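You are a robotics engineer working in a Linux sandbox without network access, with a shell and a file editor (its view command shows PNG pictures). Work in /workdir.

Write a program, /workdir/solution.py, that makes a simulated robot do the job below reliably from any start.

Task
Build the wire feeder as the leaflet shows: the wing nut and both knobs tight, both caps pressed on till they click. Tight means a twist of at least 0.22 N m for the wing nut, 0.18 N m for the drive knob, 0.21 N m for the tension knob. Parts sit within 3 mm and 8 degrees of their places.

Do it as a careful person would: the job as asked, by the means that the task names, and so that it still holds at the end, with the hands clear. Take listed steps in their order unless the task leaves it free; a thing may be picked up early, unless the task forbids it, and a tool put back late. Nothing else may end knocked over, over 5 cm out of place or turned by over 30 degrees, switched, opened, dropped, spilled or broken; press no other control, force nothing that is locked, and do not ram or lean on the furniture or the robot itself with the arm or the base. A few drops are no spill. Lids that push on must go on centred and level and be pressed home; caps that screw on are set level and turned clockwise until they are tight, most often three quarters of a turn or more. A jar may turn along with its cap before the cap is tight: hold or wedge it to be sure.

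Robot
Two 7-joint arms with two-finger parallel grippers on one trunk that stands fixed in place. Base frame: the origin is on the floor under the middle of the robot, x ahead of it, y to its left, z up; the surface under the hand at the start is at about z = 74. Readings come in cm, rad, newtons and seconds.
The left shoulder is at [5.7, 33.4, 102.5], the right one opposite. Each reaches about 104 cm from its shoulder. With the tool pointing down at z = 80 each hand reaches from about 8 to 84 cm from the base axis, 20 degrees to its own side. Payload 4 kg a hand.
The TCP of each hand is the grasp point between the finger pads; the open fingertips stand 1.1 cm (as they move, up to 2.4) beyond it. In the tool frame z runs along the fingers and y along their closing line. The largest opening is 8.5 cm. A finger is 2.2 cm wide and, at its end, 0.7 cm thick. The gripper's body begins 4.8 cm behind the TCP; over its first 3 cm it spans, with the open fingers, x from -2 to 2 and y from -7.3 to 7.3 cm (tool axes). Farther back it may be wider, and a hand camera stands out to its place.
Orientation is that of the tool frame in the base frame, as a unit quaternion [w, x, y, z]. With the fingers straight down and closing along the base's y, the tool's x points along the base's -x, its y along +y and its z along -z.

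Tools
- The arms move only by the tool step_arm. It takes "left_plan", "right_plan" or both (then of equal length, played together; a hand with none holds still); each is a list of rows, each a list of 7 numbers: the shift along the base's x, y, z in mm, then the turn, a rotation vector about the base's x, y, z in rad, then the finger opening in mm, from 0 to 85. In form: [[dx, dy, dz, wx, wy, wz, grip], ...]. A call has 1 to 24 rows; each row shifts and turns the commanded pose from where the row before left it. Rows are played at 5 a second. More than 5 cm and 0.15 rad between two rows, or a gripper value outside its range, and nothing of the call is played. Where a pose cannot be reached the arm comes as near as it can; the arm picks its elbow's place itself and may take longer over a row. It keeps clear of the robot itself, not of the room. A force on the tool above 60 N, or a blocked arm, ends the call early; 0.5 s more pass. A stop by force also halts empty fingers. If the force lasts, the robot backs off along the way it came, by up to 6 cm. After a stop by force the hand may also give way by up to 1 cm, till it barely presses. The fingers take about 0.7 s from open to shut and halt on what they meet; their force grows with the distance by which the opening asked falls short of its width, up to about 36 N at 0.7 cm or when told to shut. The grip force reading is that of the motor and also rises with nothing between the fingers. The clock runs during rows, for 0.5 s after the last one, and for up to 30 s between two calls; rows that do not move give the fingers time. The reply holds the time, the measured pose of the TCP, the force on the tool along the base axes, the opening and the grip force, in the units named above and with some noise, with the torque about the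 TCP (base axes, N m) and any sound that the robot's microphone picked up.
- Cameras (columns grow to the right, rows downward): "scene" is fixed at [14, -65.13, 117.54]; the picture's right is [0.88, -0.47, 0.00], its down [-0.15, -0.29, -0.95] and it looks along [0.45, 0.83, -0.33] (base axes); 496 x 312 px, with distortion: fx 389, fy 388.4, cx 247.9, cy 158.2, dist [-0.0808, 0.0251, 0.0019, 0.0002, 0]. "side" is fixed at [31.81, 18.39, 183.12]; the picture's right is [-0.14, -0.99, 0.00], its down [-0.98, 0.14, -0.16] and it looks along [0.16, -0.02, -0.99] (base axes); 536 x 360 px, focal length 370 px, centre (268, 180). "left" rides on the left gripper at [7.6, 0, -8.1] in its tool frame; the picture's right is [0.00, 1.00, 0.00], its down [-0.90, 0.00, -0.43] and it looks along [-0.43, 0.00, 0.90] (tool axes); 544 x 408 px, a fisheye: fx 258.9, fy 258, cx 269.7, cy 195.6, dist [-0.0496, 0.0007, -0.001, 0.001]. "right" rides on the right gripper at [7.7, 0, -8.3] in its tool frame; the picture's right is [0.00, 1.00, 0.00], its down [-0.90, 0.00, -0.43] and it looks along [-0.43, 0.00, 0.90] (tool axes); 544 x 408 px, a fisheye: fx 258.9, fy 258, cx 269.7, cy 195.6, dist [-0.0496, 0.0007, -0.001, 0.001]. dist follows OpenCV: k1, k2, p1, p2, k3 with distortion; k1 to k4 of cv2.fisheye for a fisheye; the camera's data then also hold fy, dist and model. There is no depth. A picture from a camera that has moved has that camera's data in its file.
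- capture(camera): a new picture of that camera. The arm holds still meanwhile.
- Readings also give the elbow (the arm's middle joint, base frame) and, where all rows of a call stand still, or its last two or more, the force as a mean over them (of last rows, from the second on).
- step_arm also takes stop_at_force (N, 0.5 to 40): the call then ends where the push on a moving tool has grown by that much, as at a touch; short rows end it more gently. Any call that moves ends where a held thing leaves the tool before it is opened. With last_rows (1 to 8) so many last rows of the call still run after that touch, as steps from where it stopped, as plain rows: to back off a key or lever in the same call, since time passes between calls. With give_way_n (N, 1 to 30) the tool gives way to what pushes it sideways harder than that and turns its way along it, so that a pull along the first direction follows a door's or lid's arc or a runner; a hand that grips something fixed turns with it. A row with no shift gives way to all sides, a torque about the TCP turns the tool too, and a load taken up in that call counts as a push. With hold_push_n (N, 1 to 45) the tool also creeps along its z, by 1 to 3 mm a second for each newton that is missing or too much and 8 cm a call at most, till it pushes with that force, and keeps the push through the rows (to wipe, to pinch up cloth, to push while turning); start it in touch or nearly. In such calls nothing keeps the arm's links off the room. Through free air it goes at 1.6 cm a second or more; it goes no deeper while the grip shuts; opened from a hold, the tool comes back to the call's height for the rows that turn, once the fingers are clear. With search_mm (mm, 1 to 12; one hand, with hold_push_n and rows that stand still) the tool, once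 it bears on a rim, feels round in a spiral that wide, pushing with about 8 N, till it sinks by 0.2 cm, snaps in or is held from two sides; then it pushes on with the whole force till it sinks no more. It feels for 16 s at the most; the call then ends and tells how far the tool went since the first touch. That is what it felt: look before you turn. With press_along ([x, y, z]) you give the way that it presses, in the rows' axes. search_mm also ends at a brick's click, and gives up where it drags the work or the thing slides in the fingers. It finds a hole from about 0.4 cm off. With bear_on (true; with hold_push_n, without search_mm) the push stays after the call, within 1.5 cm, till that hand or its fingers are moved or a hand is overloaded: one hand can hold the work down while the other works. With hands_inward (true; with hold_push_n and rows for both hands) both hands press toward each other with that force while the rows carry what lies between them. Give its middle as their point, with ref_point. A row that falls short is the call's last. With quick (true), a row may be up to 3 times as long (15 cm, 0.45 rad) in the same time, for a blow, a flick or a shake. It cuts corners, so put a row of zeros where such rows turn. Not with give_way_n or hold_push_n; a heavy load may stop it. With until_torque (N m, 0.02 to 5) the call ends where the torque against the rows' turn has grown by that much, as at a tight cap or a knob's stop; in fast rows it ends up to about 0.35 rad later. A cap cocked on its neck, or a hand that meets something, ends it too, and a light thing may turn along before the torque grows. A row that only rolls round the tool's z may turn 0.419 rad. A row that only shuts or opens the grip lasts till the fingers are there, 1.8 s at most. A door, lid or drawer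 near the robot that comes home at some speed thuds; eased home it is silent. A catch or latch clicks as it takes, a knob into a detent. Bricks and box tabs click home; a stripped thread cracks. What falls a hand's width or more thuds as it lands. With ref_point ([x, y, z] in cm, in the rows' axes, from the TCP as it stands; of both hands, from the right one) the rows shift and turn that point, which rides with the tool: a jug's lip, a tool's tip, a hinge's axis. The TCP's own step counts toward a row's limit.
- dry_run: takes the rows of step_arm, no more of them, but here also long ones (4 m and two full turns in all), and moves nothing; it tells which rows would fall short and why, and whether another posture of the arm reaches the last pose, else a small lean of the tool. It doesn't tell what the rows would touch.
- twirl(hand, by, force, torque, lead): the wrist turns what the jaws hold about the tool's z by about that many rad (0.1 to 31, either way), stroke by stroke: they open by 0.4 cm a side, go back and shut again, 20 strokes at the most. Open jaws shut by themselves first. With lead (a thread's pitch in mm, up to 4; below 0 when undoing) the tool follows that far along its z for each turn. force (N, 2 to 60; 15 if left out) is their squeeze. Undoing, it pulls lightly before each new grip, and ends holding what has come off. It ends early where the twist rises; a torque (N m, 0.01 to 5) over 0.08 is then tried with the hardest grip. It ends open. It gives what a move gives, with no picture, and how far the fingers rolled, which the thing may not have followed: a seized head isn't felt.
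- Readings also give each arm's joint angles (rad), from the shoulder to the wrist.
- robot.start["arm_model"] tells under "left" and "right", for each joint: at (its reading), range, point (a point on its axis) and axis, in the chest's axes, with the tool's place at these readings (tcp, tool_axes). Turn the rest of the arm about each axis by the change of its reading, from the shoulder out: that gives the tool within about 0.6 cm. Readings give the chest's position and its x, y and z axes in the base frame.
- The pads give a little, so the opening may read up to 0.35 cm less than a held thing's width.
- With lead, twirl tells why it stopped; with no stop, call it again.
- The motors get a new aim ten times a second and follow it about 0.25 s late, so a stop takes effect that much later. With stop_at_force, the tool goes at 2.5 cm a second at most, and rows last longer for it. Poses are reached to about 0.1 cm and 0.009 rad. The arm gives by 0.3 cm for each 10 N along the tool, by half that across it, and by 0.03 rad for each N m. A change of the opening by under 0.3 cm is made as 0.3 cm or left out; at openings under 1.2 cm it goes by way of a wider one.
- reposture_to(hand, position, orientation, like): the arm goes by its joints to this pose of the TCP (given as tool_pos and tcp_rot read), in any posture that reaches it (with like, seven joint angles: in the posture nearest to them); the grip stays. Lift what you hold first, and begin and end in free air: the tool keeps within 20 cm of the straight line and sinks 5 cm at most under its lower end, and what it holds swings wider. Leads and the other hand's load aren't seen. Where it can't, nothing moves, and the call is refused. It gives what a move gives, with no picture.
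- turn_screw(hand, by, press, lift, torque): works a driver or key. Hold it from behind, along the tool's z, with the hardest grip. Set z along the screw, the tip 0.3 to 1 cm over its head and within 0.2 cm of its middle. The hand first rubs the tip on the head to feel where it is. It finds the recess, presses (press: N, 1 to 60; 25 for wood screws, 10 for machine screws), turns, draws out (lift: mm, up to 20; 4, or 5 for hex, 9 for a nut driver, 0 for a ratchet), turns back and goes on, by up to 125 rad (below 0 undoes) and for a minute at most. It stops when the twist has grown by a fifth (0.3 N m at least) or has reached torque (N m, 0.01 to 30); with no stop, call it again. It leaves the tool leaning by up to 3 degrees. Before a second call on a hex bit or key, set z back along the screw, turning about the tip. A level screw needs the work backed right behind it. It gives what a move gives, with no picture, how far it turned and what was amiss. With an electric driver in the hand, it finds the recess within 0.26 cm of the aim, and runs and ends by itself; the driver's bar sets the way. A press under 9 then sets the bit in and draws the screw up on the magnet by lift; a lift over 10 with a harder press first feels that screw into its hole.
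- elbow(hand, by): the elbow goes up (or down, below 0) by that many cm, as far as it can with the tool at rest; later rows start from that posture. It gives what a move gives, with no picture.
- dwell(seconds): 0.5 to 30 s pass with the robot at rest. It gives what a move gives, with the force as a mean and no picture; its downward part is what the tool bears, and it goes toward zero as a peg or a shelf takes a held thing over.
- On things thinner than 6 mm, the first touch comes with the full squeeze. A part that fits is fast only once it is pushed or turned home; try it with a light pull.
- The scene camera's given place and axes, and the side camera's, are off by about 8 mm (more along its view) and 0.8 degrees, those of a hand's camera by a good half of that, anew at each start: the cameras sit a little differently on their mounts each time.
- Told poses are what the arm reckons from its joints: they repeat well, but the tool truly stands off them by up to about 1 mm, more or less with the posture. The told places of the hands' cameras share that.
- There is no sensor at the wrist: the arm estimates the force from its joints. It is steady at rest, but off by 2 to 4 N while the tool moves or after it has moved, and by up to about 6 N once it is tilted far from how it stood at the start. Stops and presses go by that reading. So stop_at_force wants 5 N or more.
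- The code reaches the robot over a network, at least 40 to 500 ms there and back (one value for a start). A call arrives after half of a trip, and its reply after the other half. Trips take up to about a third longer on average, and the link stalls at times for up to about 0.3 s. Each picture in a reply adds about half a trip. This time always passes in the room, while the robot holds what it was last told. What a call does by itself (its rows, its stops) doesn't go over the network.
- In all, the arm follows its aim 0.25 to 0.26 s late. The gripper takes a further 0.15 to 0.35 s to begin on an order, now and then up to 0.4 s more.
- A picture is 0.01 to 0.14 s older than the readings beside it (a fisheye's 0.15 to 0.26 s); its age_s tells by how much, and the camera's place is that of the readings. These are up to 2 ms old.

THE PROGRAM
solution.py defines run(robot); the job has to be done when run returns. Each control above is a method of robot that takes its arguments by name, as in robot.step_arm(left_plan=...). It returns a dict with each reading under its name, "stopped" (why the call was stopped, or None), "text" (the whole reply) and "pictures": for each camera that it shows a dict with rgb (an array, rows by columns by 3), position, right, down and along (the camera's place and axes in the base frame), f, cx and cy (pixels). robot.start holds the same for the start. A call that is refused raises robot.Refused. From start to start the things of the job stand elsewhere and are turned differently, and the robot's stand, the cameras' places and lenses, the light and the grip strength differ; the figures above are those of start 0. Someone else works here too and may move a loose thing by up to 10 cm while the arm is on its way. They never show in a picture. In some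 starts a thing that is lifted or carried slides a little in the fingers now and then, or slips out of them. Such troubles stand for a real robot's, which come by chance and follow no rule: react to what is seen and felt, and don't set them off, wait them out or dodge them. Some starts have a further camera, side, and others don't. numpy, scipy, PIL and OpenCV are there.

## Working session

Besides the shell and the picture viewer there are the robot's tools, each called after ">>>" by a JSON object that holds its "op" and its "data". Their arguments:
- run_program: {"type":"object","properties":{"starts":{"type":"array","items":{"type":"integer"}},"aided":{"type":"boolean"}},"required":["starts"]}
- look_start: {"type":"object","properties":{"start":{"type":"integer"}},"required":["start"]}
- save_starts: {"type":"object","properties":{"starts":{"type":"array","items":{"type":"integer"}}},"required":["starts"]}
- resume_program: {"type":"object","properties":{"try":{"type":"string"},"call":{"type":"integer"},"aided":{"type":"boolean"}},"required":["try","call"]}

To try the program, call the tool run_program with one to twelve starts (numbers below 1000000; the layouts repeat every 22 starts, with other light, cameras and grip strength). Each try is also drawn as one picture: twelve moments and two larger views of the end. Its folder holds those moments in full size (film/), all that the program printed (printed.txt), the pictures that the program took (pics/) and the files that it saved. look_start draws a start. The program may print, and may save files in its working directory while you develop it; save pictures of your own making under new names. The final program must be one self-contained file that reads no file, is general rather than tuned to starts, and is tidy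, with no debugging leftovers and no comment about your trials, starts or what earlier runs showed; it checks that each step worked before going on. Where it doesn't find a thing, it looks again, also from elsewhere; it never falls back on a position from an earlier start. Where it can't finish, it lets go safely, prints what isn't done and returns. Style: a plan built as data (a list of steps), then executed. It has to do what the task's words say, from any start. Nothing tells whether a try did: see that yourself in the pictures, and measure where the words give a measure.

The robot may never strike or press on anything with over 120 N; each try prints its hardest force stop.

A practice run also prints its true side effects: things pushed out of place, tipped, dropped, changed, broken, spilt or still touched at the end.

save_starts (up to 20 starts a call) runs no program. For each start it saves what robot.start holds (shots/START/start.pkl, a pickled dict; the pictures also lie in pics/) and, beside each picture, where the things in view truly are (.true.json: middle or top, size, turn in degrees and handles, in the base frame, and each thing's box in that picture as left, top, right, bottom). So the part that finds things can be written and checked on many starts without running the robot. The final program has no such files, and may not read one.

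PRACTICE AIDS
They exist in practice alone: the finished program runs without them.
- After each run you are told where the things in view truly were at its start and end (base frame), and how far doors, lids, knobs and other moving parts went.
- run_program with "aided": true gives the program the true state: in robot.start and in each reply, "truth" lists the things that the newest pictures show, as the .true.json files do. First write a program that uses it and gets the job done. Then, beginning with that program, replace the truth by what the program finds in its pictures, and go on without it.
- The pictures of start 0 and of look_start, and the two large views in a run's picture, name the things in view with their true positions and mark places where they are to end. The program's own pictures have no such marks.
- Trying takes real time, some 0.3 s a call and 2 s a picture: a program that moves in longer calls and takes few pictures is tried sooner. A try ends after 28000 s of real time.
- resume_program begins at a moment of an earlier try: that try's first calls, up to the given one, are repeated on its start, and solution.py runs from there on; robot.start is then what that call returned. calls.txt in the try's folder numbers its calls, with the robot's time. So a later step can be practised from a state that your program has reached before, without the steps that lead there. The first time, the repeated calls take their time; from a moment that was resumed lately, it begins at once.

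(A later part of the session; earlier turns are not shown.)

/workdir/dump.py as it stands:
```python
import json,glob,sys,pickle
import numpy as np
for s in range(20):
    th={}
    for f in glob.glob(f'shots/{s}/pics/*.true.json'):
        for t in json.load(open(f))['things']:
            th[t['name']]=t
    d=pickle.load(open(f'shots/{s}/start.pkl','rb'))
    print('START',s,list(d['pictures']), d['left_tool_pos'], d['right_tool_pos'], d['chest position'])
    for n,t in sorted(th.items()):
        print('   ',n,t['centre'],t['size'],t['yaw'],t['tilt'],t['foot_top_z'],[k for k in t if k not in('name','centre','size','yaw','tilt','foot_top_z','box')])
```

View /tmp/v_scene.png

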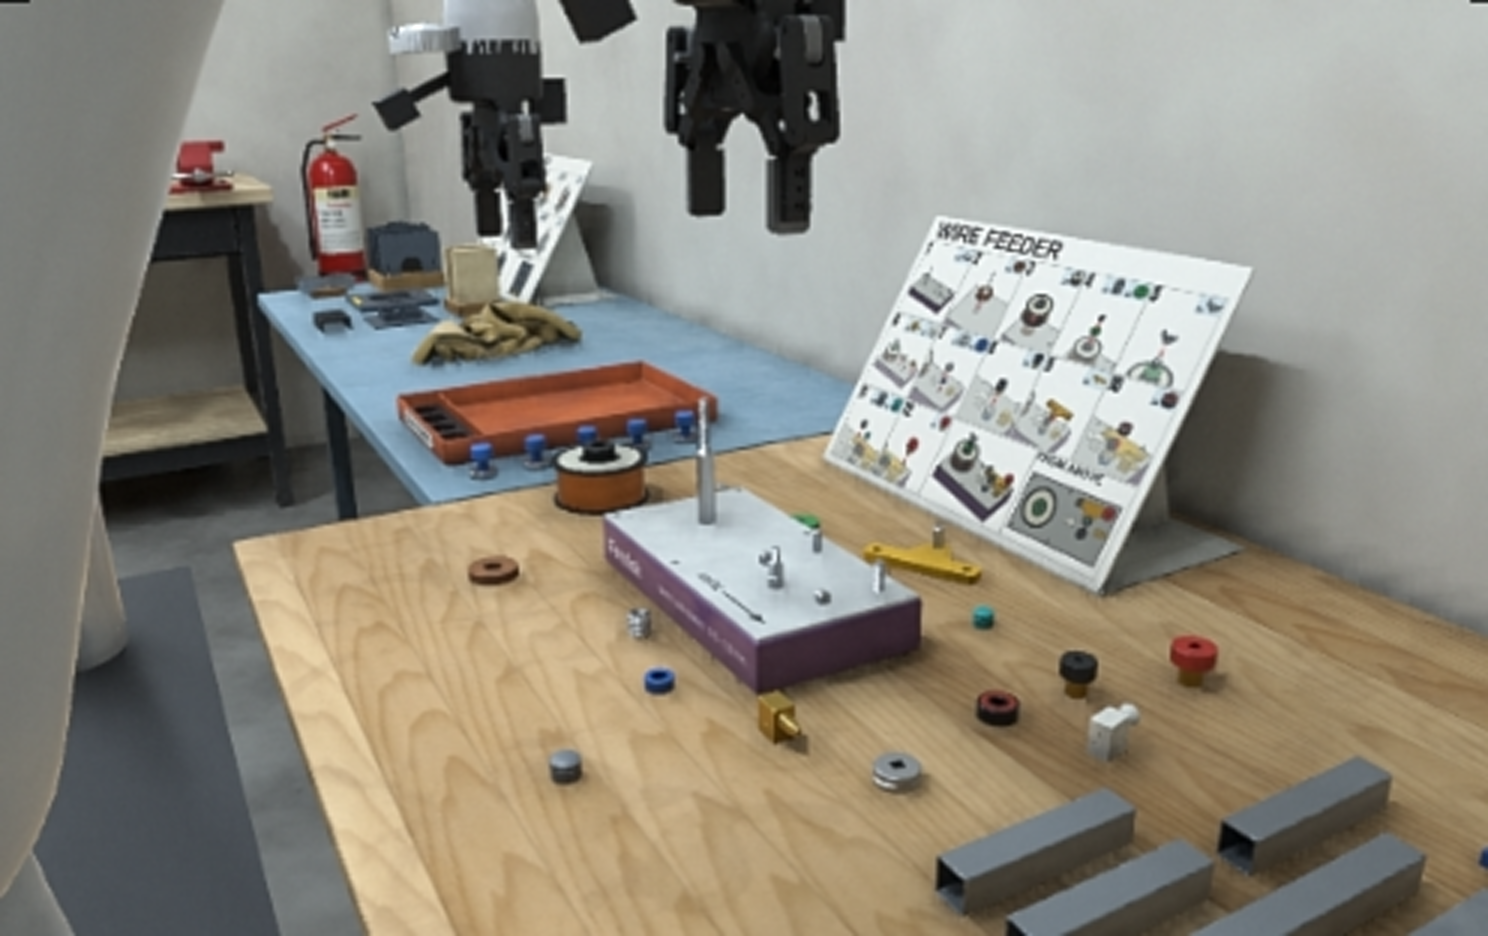

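View /tmp/v_side.png

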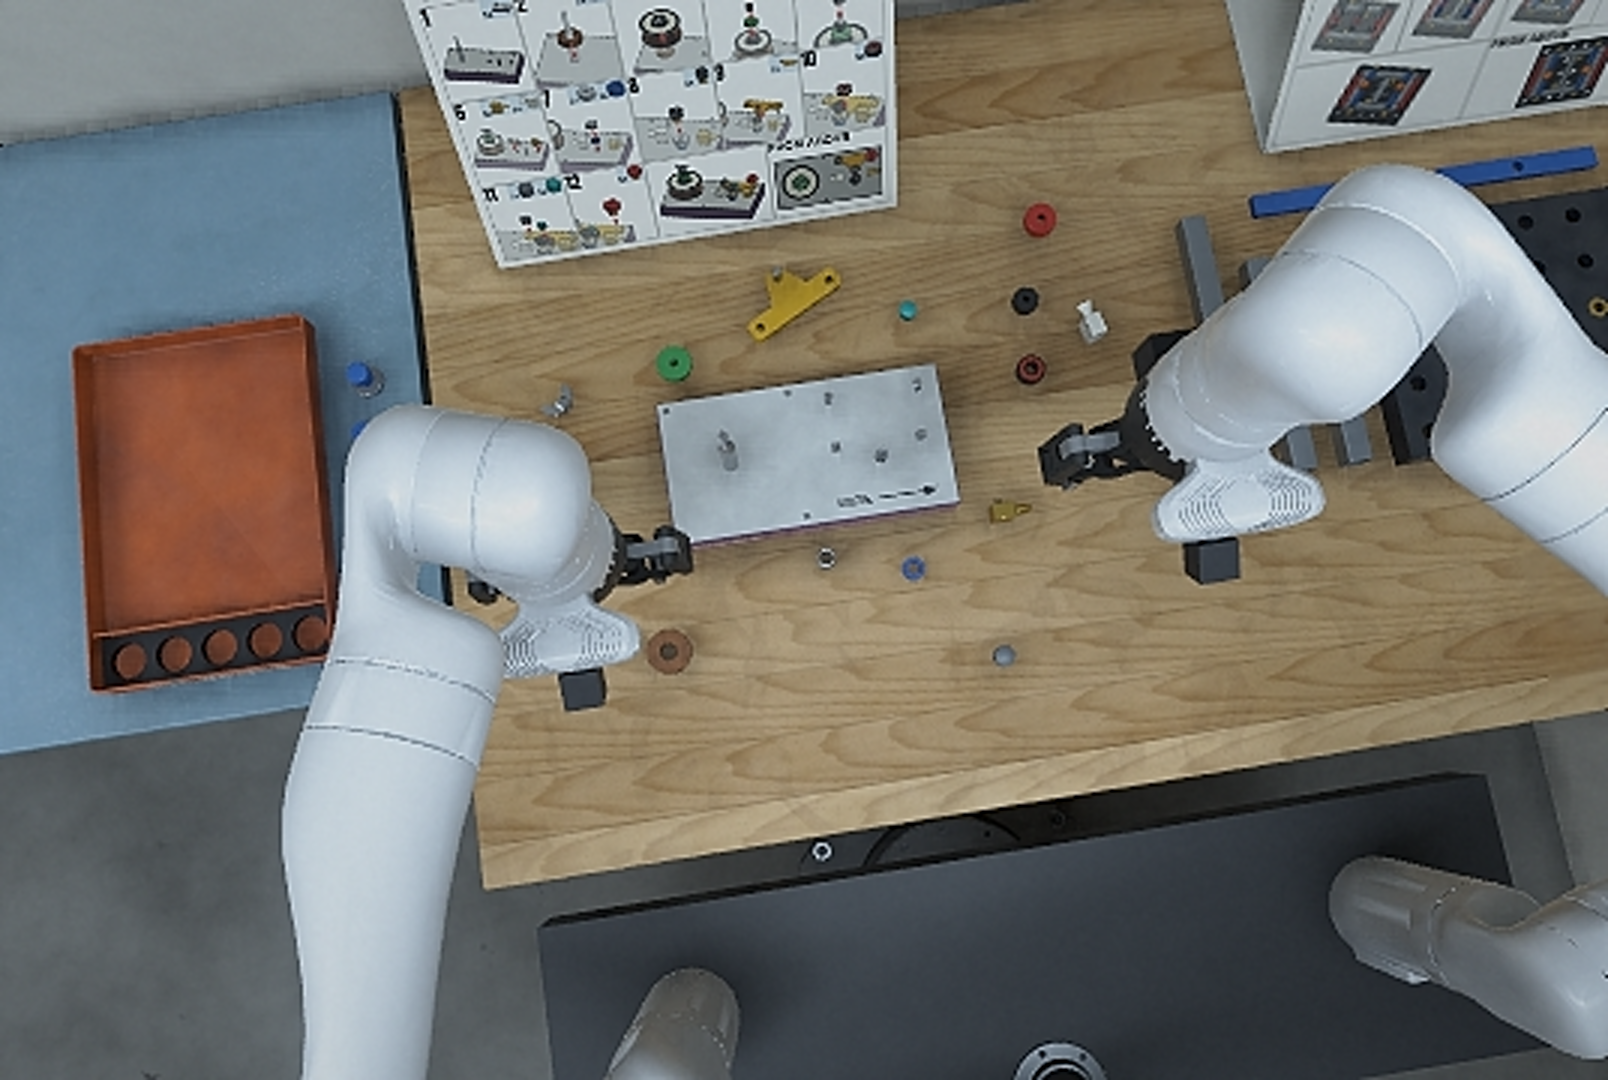

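View /tmp/v_left.png

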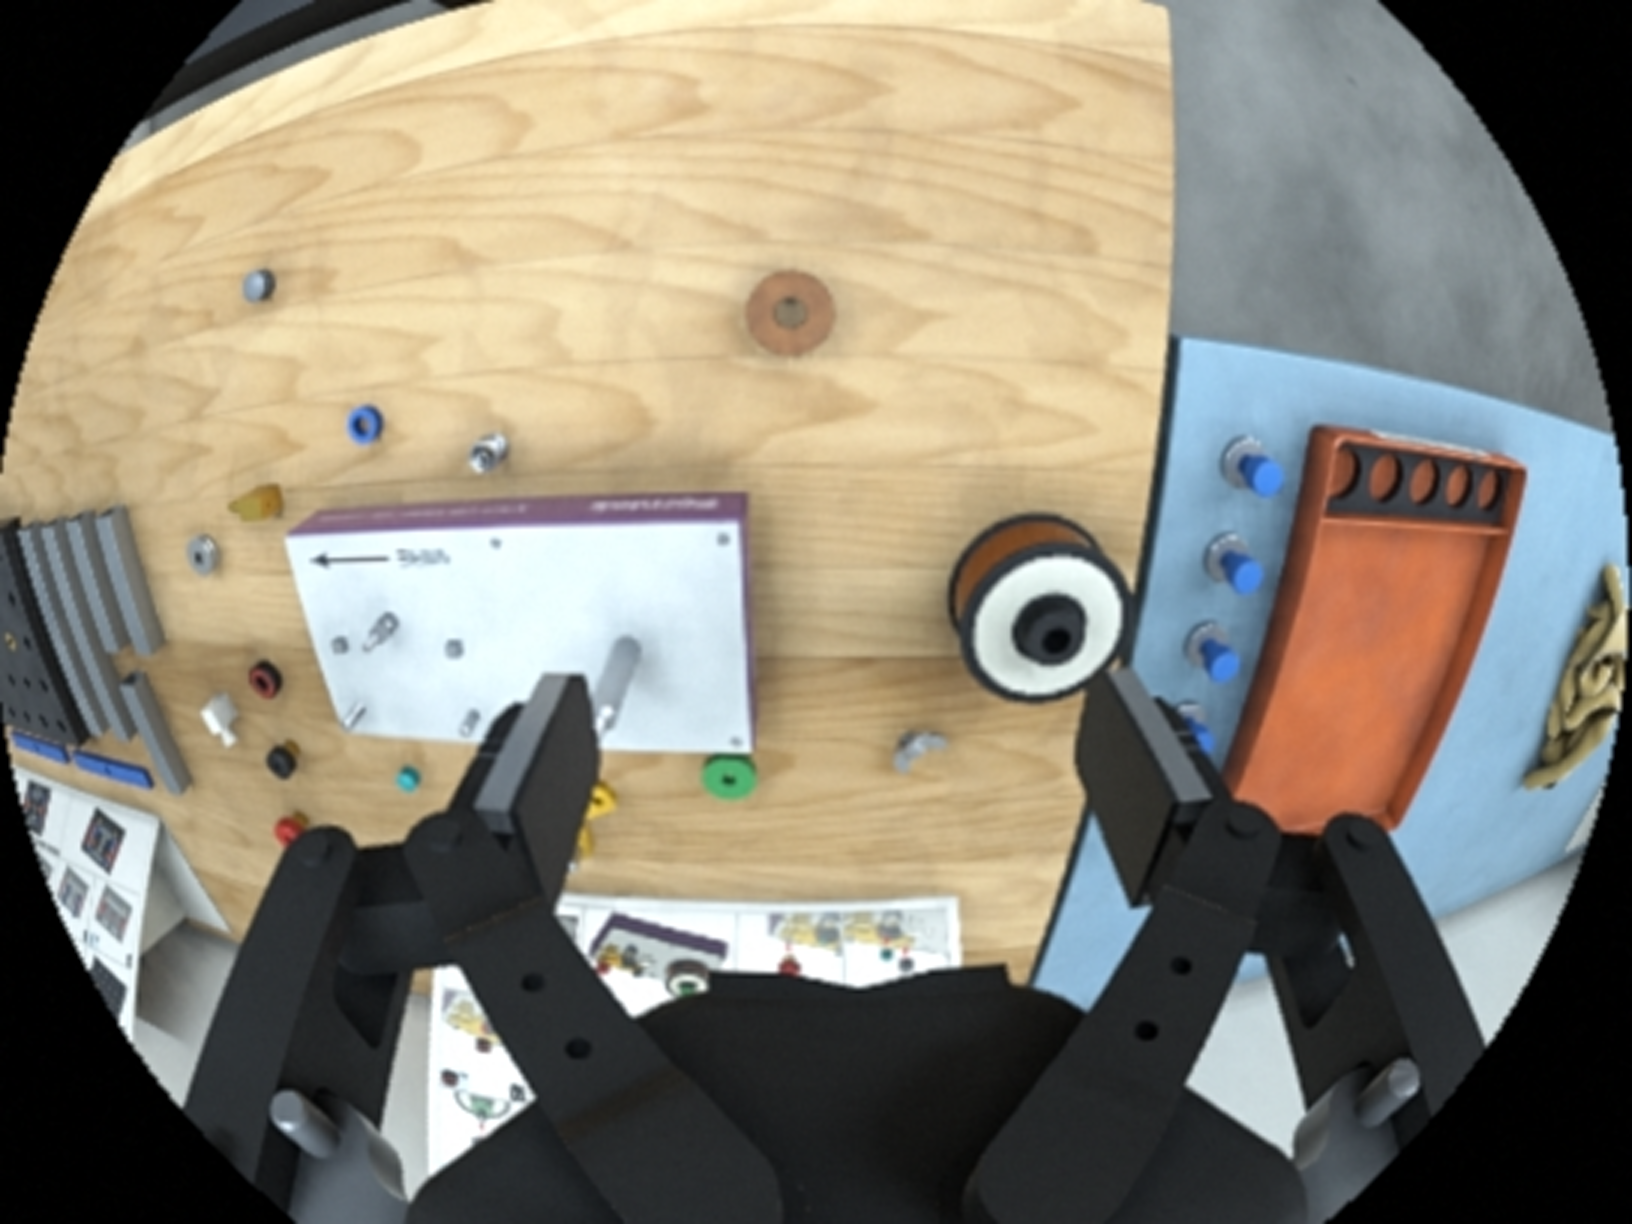

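```bash
cd /workdir; python3 dump.py > dump.txt; grep -E "START|feeder base" dump.txt; cut -c5- dump.txt | grep -v "^T " | sed 's/ \[.*//' | sort | uniq -c; python3 -c "
import cv2,numpy as np
rows=[]
for r in range(5):
    rows.append(np.hstack([cv2.imread(f'shots/{r*4+c}/pics/000_scene.png')[:312,:496] for c in range(4)]))
cv2.imwrite('/tmp/m.png',np.vstack(rows))
"
```

```text
START 0 ['scene', 'right', 'left', 'side'] [44.07, 31.72, 103.96] [45.47, -6.79, 109.28] [0.01, -0.0, 102.49]
    feeder base [57.0, 14.0, 82.0] [28.0, 14.4, 16.0] -90.0 0 [74.0, 90.0] []
START 1 ['scene', 'right', 'left', 'side'] [45.33, 29.97, 108.92] [50.27, -20.79, 104.96] [0.01, 0.01, 102.48]
START 2 ['scene', 'right', 'left', 'side'] [44.59, 31.02, 104.91] [53.51, -9.46, 99.88] [0.0, -0.0, 102.49]
START 3 ['scene', 'right', 'left', 'side'] [49.95, 21.44, 105.14] [50.77, -19.53, 100.73] [0.01, -0.02, 102.49]
    feeder base [57.0, -6.0, 82.0] [28.0, 14.4, 16.0] -90.0 0 [74.0, 90.0] []
START 4 ['scene', 'right', 'left', 'side'] [50.38, 37.34, 105.93] [45.43, -6.96, 108.91] [-0.02, 0.0, 102.49]
START 5 ['scene', 'right', 'left', 'side'] [49.79, 21.81, 103.43] [52.26, -14.91, 101.39] [0.01, 0.0, 102.49]
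START 6 ['scene', 'right', 'left', 'side'] [51.0, 18.73, 102.01] [41.53, -19.78, 108.18] [0.0, -0.0, 102.47]
    feeder base [57.0, 4.0, 82.0] [28.0, 14.4, 16.0] -90.0 0 [74.0, 90.0] []
START 7 ['scene', 'right', 'left', 'side'] [42.51, 17.54, 108.81] [48.61, -24.24, 104.99] [-0.0, 0.0, 102.5]
START 8 ['scene', 'right', 'left', 'side'] [47.57, 26.18, 106.33] [43.71, -14.24, 110.44] [0.0, -0.01, 102.47]
START 9 ['scene', 'right', 'left', 'side'] [49.52, 22.33, 103.39] [47.3, -26.73, 108.65] [0.01, -0.01, 102.48]
START 10 ['scene', 'right', 'left', 'side'] [44.8, 10.51, 109.43] [40.66, -21.48, 109.61] [-0.0, -0.0, 102.48]
    feeder base [57.0, -6.0, 82.0] [28.0, 14.4, 16.0] -90.0 0 [74.0, 90.0] []
START 11 ['scene', 'right', 'left', 'side'] [43.81, 13.9, 107.59] [45.73, -29.34, 109.85] [-0.0, 0.01, 102.49]
    feeder base [57.0, -1.0, 82.0] [28.0, 14.4, 16.0] -90.0 0 [74.0, 90.0] []
START 12 ['scene', 'right', 'left', 'side'] [47.74, 25.9, 105.58] [49.94, -21.65, 104.27] [-0.0, -0.0, 102.49]
START 13 ['scene', 'right', 'left', 'side'] [43.76, 14.06, 110.6] [51.03, -18.72, 99.83] [0.0, 0.01, 102.49]
    feeder base [57.0, -1.0, 82.0] [28.0, 14.4, 16.0] -90.0 0 [74.0, 90.0] []
START 14 ['scene', 'right', 'left', 'side'] [44.35, 12.14, 104.44] [51.47, -25.99, 103.22] [-0.01, 0.01, 102.48]
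START 15 ['scene', 'right', 'left', 'side'] [44.25, 12.45, 106.76] [48.14, -25.2, 104.36] [-0.0, 0.01, 102.48]
START 16 ['scene', 'right', 'left', 'side'] [54.93, 31.24, 100.07] [44.38, -12.07, 110.21] [-0.0, -0.01, 102.49]
START 17 ['scene', 'right', 'left', 'side'] [44.39, 11.92, 105.71] [46.53, -28.04, 101.73] [0.01, 0.02, 102.47]
START 18 ['scene', 'right', 'left', 'side'] [50.03, 21.07, 99.58] [47.8, -25.9, 108.89] [0.0, -0.0, 102.48]
START 19 ['scene', 'right', 'left', 'side'] [51.95, 15.94, 100.58] [46.38, -28.32, 105.83] [0.03, -0.0, 102.49]
    feeder base [57.0, 4.0, 82.0] [28.0, 14.4, 16.0] -90.0 0 [74.0, 90.0] []
     20 brake disc
     20 brake spring
     20 drive knob
     20 drive roll
      7 feeder base
     20 inlet guide
      5 magnet
     20 outlet guide
     20 pivot cap
     20 pressure arm
     20 pressure roller
     20 roller cap
     20 shaft spacer
      8 short tube
     20 small wire spool
     20 spool washer
     20 tension knob
     20 wing nut
```

View /tmp/m.png

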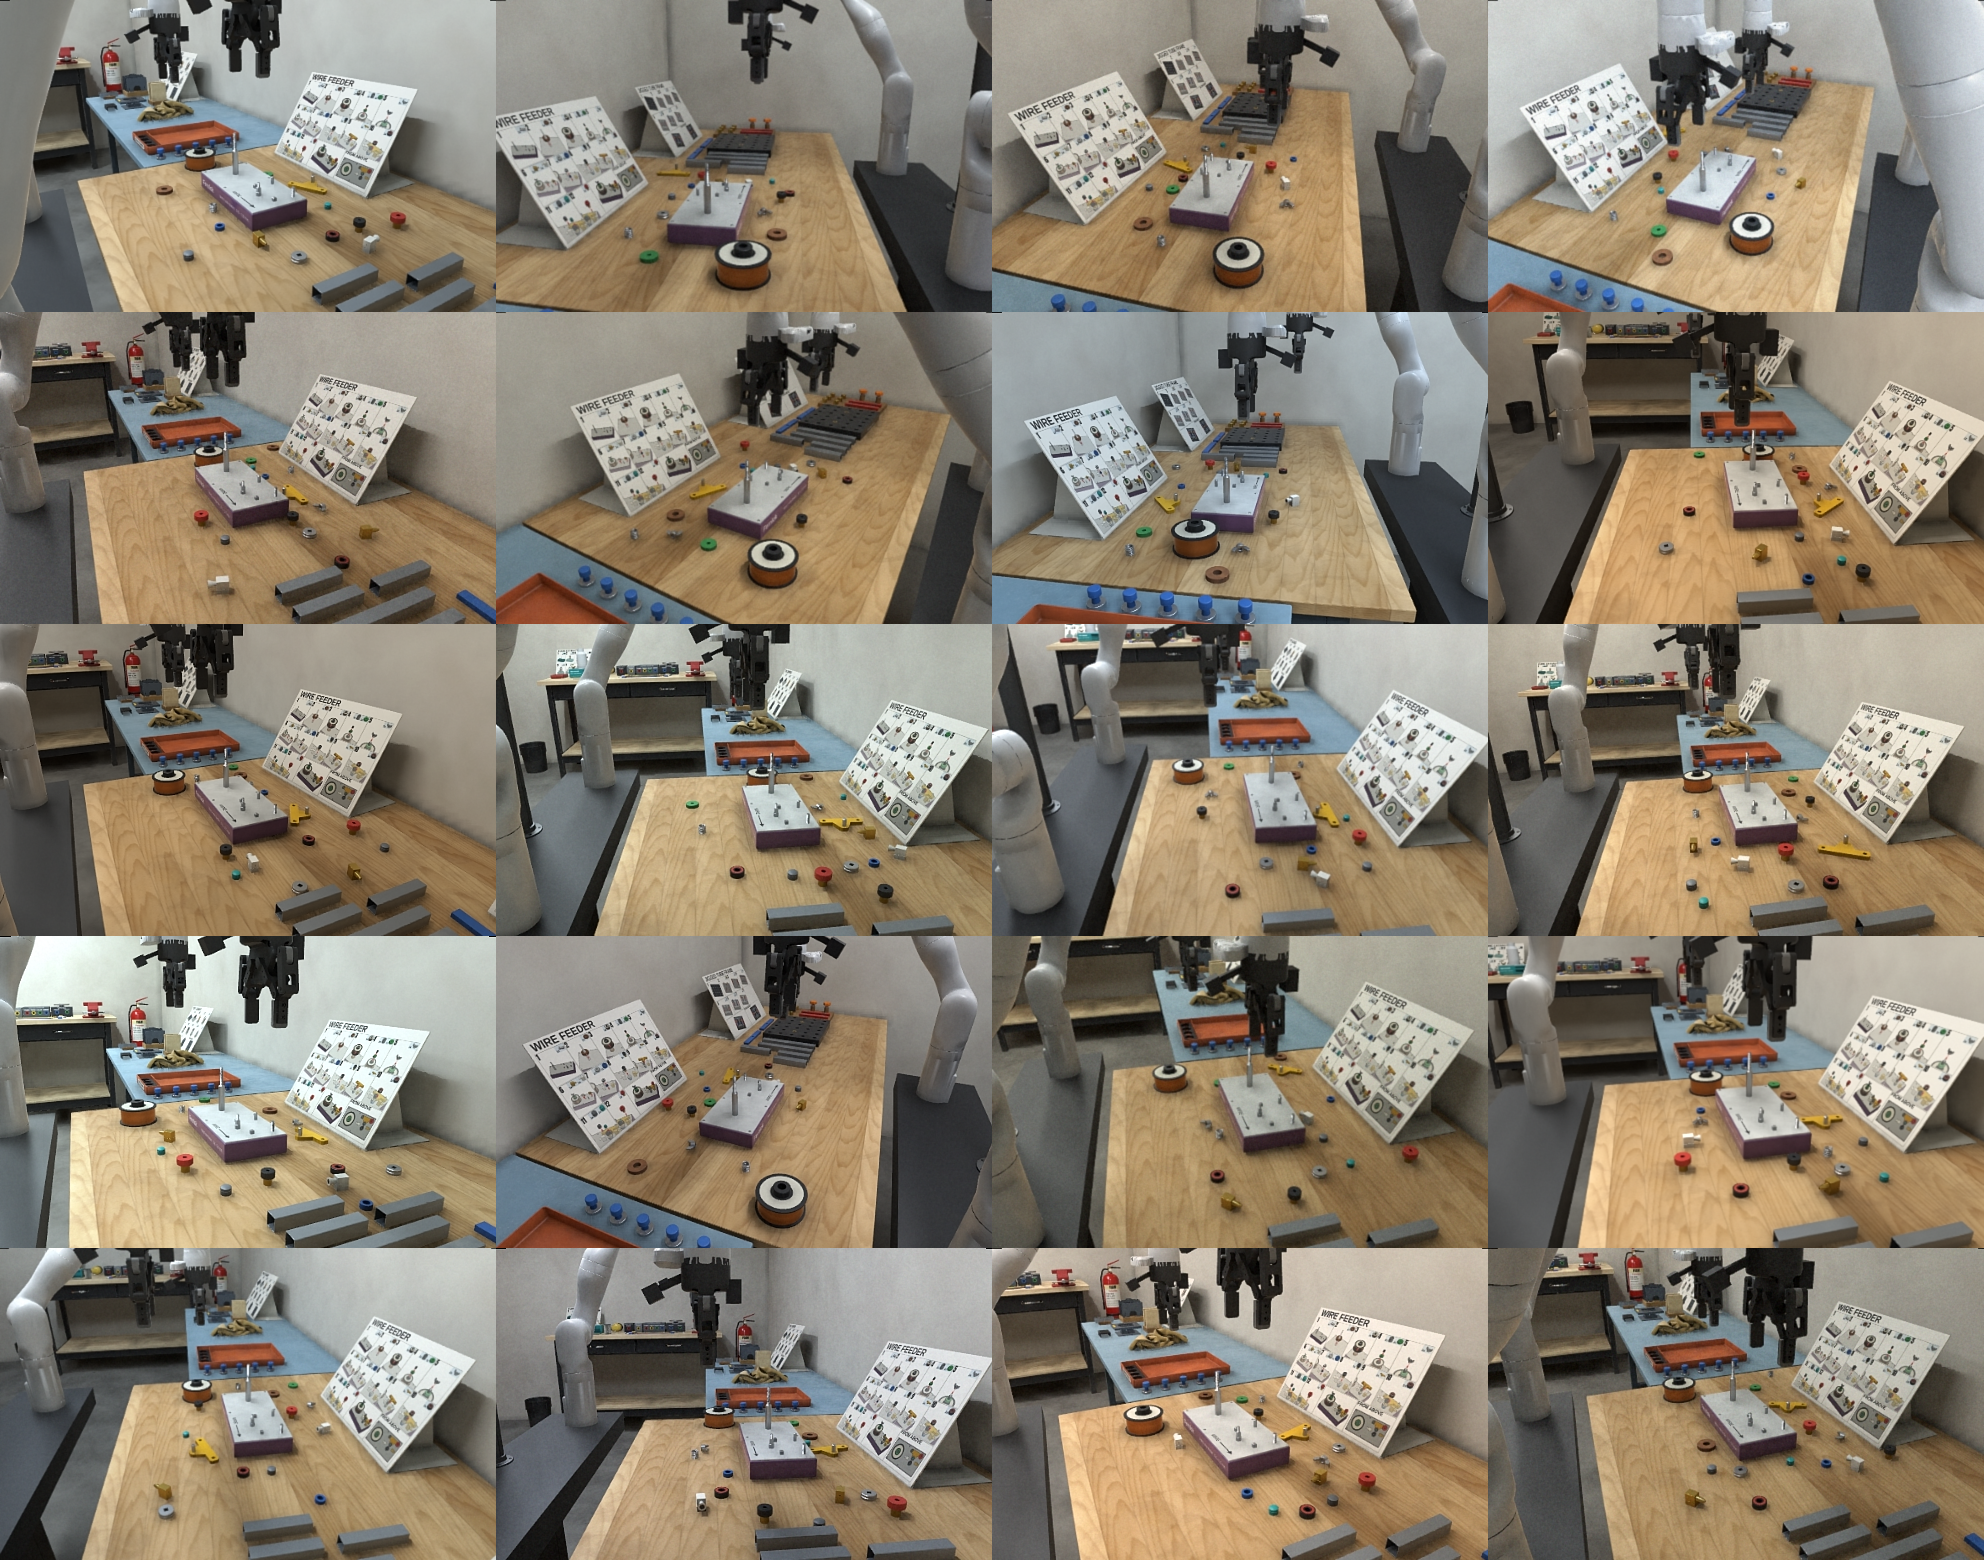

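```bash
mkdir -p /workdir/dev; cd /workdir; cat > dev/cam.py <<'E'
import numpy as np, cv2, json
class Cam:
    def __init__(s,p):
        s.p=np.array(p['position'],float)
        R=np.array([p['right'],p['down'],p['along']],float)
        u,_,v=np.linalg.svd(R); s.R=u@v
        s.fx=p['f']; s.fy=p.get('fy',p['f']); s.cx=p['cx']; s.cy=p['cy']
        s.model=p.get('model'); s.d=np.array(p.get('dist',[0]*5),float)
        s.rgb=p.get('rgb')
        s.K=np.array([[s.fx,0,s.cx],[0,s.fy,s.cy],[0,0,1]])
    def proj(s,X):
        X=np.asarray(X,float); c=(X-s.p)@s.R.T
        x,y,z=c[...,0],c[...,1],c[...,2]
        if s.model=='fisheye':
            r=np.hypot(x,y)+1e-12; t=np.arctan2(r,z); t2=t*t
            td=t*(1+t2*(s.d[0]+t2*(s.d[1]+t2*(s.d[2]+t2*s.d[3]))))
            u=x*td/r; v=y*td/r
        else:
            a=x/z;b=y/z;r2=a*a+b*b;k1,k2,p1,p2,k3=s.d
            g=1+r2*(k1+r2*(k2+r2*k3))
            u=a*g+2*p1*a*b+p2*(r2+2*a*a); v=b*g+p1*(r2+2*b*b)+2*p2*a*b
        return np.stack([s.fx*u+s.cx,s.fy*v+s.cy],-1)
    def ray(s,px):
        px=np.asarray(px,float); sh=px.shape
        q=px.reshape(-1,1,2)
        if s.model=='fisheye':
            u=(q[:,0,0]-s.cx)/s.fx; v=(q[:,0,1]-s.cy)/s.fy; td=np.hypot(u,v)+1e-12; t=td.copy()
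            for _ in range(10):
                t2=t*t; t=td/(1+t2*(s.d[0]+t2*(s.d[1]+t2*(s.d[2]+t2*s.d[3]))))
            c=np.stack([u/td*np.sin(t),v/td*np.sin(t),np.cos(t)],-1)
        else:
            n=cv2.undistortPoints(q,s.K,s.d)[:,0]; c=np.c_[n,np.ones(len(n))]; c/=np.linalg.norm(c,axis=1,keepdims=True)
        return (c@s.R).reshape(sh[:-1]+(3,))
    def hit(s,px,z):
        r=s.ray(px); return s.p+r*((z-s.p[2])/r[...,2])[...,None]
    def plane(s,o,ex,ey,w,h,res):
        a,b=np.meshgrid(np.arange(int(w/res))*res,np.arange(int(h/res))*res)
        X=np.array(o)+a[...,None]*np.array(ex)+b[...,None]*np.array(ey)
        m=s.proj(X).astype(np.float32)
        return cv2.remap(s.rgb,m[...,0],m[...,1],cv2.INTER_CUBIC)
    def look(s,X,half,n=400,up=(0,0,1)):
        X=np.array(X,float); d=X-s.p; d/=np.linalg.norm(d)
        ex=np.cross(d,up)
        if np.linalg.norm(ex)<0.05: ex=np.cross(d,(1,0,0))
        ex/=np.linalg.norm(ex); ey=np.cross(d,ex)
        return s.plane(X-half*ex-half*ey,ex,ey,2*half+1e-6,2*half+1e-6,2*half/n)
def load(path):
    p=json.load(open(path[:-4]+'.json')); p['rgb']=cv2.imread(path)[...,::-1].copy(); return Cam(p)
E
python3 -c "
import sys; sys.path.insert(0,'dev')
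from cam import *
c=load('shots/0/pics/000_side.png'); s=load('shots/0/pics/000_scene.png')
print(c.hit([500/3,267/3],74),c.hit([897/3,207/3],74))
print(s.hit([823/3,462/3],74),s.hit([1100/3,592/3],74))
for px,y in (([937/3,217/3],37),([1252/3,268/3],0)):
    r=s.ray(px); print(s.p+r*(y-s.p[1])/r[1])
"
```

```text
[82.60508241 42.93601105 74.        ] [83.2254786   1.03924103 74.        ]
[84.34609157 45.93016141 74.        ] [86.67170485  2.91385153 74.        ]
[ 92.52777488  37.         103.21115685]
[ 97.57397644   0.         102.65244015]
```

```bash
cd /workdir; cat > dev/mv.py <<'E'
import numpy as np
from scipy.spatial.transform import Rotation as Rot
def q2R(q): return Rot.from_quat([q[1],q[2],q[3],q[0]])
DOWN=Rot.from_matrix([[-1,0,0],[0,1,0],[0,0,-1]])
def yawR(d): return Rot.from_euler('z',d,degrees=True)*DOWN
class Arm:
    def __init__(s,robot,side):
        s.r=robot; s.side=side; st=robot.start; s.last=st
        s.p=np.array(st[side+'_tool_pos'],float); s.R=q2R(st[side+'_tcp_rot']); s.g=min(85,st[side+'_width']*10)
    def sync(s):
        s.p=np.array(s.last[s.side+'_tool_pos'],float); s.R=q2R(s.last[s.side+'_tcp_rot'])
    def go(s,p=None,R=None,g=None,v=4.0,w=0.14,**kw):
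        p=s.p if p is None else np.array(p,float); R=s.R if R is None else R; g=s.g if g is None else g
        d=p-s.p; rv=(R*s.R.inv()).as_rotvec()
        n=int(max(1,np.ceil(np.linalg.norm(d)/v),np.ceil(np.linalg.norm(rv)/w)))
        rows=[[*(d*10/n),*(rv/n),g] for _ in range(n)]
        rows=[[float(x) for x in r] for r in rows]
        for i in range(0,n,24):
            s.last=s.r.step_arm(**{s.side+'_plan':rows[i:i+24]},**kw)
            if s.last['stopped']: break
        s.p=p; s.R=R; s.g=g
        if s.last['stopped']:
            print('stopped',s.last['stopped']); s.sync()
        return s.last
    def cap(s): return s.r.capture(camera=s.side)
E
cat > solution.py <<'E'
import sys; sys.path.insert(0,'/workdir/dev')
from mv import *
import time
def run(robot):
    print([m for m in dir(robot) if not m.startswith('_')])
    L=Arm(robot,'left'); R=Arm(robot,'right')
    t=time.time()
    r=R.go([45,-30,110]); print(r['text']); print(list(r), list(r.get('pictures',{})), time.time()-t)
    tilt=Rot.from_euler('y',-40,degrees=True)*DOWN
    L.go([60,36,104],tilt)
    n=np.array([-0.9,0,0.43]); up=np.array([0.43,0,0.9])
    for v in (23,14,6):
        for y in ((38,30,22,14,6) if v!=14 else (6,14,22,30,38)):
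            cam=np.array([83,y,74])+up*v+n*13.5
            r=L.go(cam+[11,0,-1.3],tilt); print(r['left_tool_pos'],L.p,r['left_ft_force'])
            c=L.cap()
    print(c['text'], time.time()-t)
    L.go([60,36,104],tilt)
E
```

```text
(no output)
```

>>> {"op": "run_program", "data": {"starts": [0], "aided": true}}

```text
start 0: the program ran to its end; ended at 31 s after 33 calls; force stops 0; side effects: none; picture: runs/002_start0/film.png
truly, at the start (base frame, cm): brake disc middle [40.3, 30.3, 74.5], turned -179.0 degrees; small wire spool middle [56.2, 44.1, 76.9], turned -16.0 degrees; spool washer middle [69.3, 25.9, 74.5], turned -46.0 degrees; brake spring middle [46.9, 13.7, 75.0], turned 3.0 degrees; inlet guide middle [67.0, -16.9, 75.3], turned -168.0 degrees; outlet guide middle [48.8, -5.3, 75.3], turned -91.0 degrees; shaft spacer middle [44.7, 5.2, 74.5], turned 1.0 degrees; drive roll middle [52.6, -12.9, 74.6], turned 166.0 degrees; pressure arm middle [75.1, 13.4, 75.5], turned 118.0 degrees; pressure roller middle [63.0, -10.1, 74.6], turned 114.0 degrees; wing nut middle [66.9, 37.9, 74.8], turned 132.0 degrees; drive knob middle [69.9, -10.5, 75.4], turned 75.0 degrees; roller cap middle [71.2, 1.2, 74.7], turned -7.0 degrees; pivot cap middle [34.8, -2.1, 74.8], turned -73.0 degrees; tension knob middle [78.2, -13.6, 75.5], turned 135.0 degrees; feeder base middle [57.0, 14.0, 82.0], turned -90.0 degrees
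truly, at the end (base frame, cm): brake disc middle [40.3, 30.3, 74.5], turned -179.0 degrees; small wire spool middle [56.2, 44.1, 76.9], turned -16.0 degrees; spool washer middle [69.3, 25.9, 74.5], turned -46.0 degrees; brake spring middle [46.9, 13.7, 75.0], turned 3.0 degrees; inlet guide middle [67.0, -16.9, 75.3], turned -168.0 degrees; outlet guide middle [48.8, -5.3, 75.3], turned -91.0 degrees; shaft spacer middle [44.7, 5.2, 74.5], turned 1.0 degrees; drive roll middle [52.6, -12.9, 74.6], turned 166.0 degrees; pressure arm middle [75.1, 13.4, 75.5], turned 118.0 degrees; pressure roller middle [63.0, -10.1, 74.6], turned 114.0 degrees; wing nut middle [66.9, 37.9, 74.8], turned 132.0 degrees; drive knob middle [69.9, -10.5, 75.4], turned 75.0 degrees; roller cap middle [71.2, 1.2, 74.7], turned -7.0 degrees; pivot cap middle [34.8, -2.1, 74.8], turned -73.0 degrees; tension knob middle [78.2, -13.6, 75.5], turned 135.0 degrees; magnet middle [59.9, 57.0, 75.7], turned -90.0 degrees
['Refused', 'start']
clock: 2.0
left_tool_pos: [44.07, 31.72, 103.96]
left_tcp_rot: [0.0, 0.0, 1.0, 0.001]
left_ft_force: [0.6, 0.3, 0.0]
left_wrist_torque: [-0.03, 0.09, 0.0]
left_width: 8.51
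left_grip_force: 0.0
left_joint angles: [-0.686, 0.316, -0.951, 1.646, 0.267, 1.318, 2.831]
left_elbow: [15.2, 41.6, 142.6]
right_tool_pos: [44.95, -30.06, 109.98]
right_tcp_rot: [0.0, 0.0, 1.0, 0.001]
right_ft_force: [-2.3, 0.7, -1.7]
right_wrist_torque: [-0.2, -0.4, 0.02]
right_width: 8.51
right_grip_force: 0.1
right_joint angles: [-0.154, 0.199, -0.283, 1.47, 0.054, 1.48, 3.012]
right_elbow: [14.01, -34.8, 143.79]
right joints allow a turn about the tool's z of: [6.283, 0.0]
chest position: [0.01, -0.0, 102.49]
chest axes: [[1.0, -0.0001, 0.0], [0.0001, 1.0, 0.0], [0.0, 0.0, 1.0]]
['stopped', 'text', 'clock', 'left_tool_pos', 'left_tcp_rot', 'left_ft_force', 'left_wrist_torque', 'left_width', 'left_grip_force', 'left_joint angles', 'left_elbow', 'right_tool_pos', 'right_tcp_rot', 'right_ft_force', 'right_wrist_torque', 'right_width', 'right_grip_force', 'right_joint angles', 'right_elbow', "right joints allow a turn about the tool's z of", 'chest position', 'chest axes', 'truth', 'pictures'] [] 0.4263465404510498
[91.84, 37.97, 99.19] [91.74  38.    99.205] [2.6, 1.3, -0.6]
[91.77, 30.12, 99.13] [91.74  30.    99.205] [1.1, 1.6, -0.5]
[91.83, 22.07, 99.15] [91.74  22.    99.205] [0.5, 0.9, -0.5]
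[91.78, 14.07, 99.32] [91.74  14.    99.205] [1.3, 2.1, -1.6]
[91.63, 7.1, 99.2] [91.74   6.    99.205] [1.2, 1.9, -0.3]
[87.84, 7.25, 91.23] [87.87   6.    91.105] [2.5, 0.6, 0.0]
[87.82, 14.91, 91.09] [87.87  14.    91.105] [2.2, 2.7, -1.1]
[87.73, 22.84, 91.03] [87.87  22.    91.105] [0.9, 1.9, -1.4]
[87.77, 31.01, 91.08] [87.87  30.    91.105] [0.8, 1.2, -1.7]
[87.76, 39.03, 91.03] [87.87  38.    91.105] [1.6, 1.0, 0.1]
[84.31, 39.02, 83.86] [84.43  38.    83.905] [1.7, 0.6, -0.8]
[84.38, 31.1, 83.93] [84.43  30.    83.905] [2.6, 1.7, -1.8]
[84.38, 23.0, 83.89] [84.43  22.    83.905] [1.2, 1.6, -1.8]
[84.4, 15.03, 83.87] [84.43  14.    83.905] [0.8, 1.2, -1.1]
[84.37, 7.09, 83.89] [84.43   6.    83.905] [1.8, 1.7, -1.0]
taken 12.19095516204834
```

```bash
cd /workdir; ls runs/002_start0 runs/002_start0/pics; head -20 runs/002_start0/calls.txt; cat > dev/leaf.py <<'E'
import sys,glob; sys.path.insert(0,'dev')
from cam import *
fs=sorted(glob.glob('runs/002_start0/pics/*left.png'))
up=np.array([0.43,0,0.9]); n=np.array([-0.9,0,0.43])
ims=[]
for f in fs:
    c=load(f)
    if c.p[0]<60: continue
    t=((np.array([83,0,74])-c.p)@n)/(-1); X=c.p-n*((c.p-np.array([83,0,74]))@n)
    o=X+np.array([0,7,0])+up*3.5
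    ims.append(c.plane(o,(0,-1,0),-up,14,12,0.02)[...,::-1])
for k in range(3):
    r=ims[k*5:k*5+5]
    if k==1: r=r[::-1]
    cv2.imwrite(f'/tmp/leaf{k}.png',np.vstack([np.hstack(r[:3]),np.hstack(r[3:]+[r[0]*0])]))
E
python3 dev/leaf.py
```

```text
runs/002_start0:
calls.txt
film
film.png
pics
printed.txt
solution.py

runs/002_start0/pics:
000_left.json
000_left.png
000_right.json
000_right.png
000_scene.json
000_scene.png
000_side.json
000_side.png
005_left.json
005_left.png
007_left.json
007_left.png
009_left.json
009_left.png
012_left.json
012_left.png
014_left.json
014_left.png
016_left.json
016_left.png
019_left.json
019_left.png
021_left.json
021_left.png
023_left.json
023_left.png
025_left.json
025_left.png
028_left.json
028_left.png
030_left.json
030_left.png
032_left.json
032_left.png
034_left.json
034_left.png
037_left.json
037_left.png
1 2.0 s step_arm
2 3.6 s step_arm
3 6.1 s step_arm
4 6.2 s capture
5 8.1 s step_arm
6 8.2 s capture
7 9.4 s step_arm
8 9.6 s capture
9 11.4 s step_arm
10 11.5 s capture
11 12.9 s step_arm
12 13.1 s capture
13 14.8 s step_arm
14 14.9 s capture
15 16.7 s step_arm
16 16.9 s capture
17 18.0 s step_arm
18 18.1 s capture
19 19.9 s step_arm
20 20.1 s capture
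```

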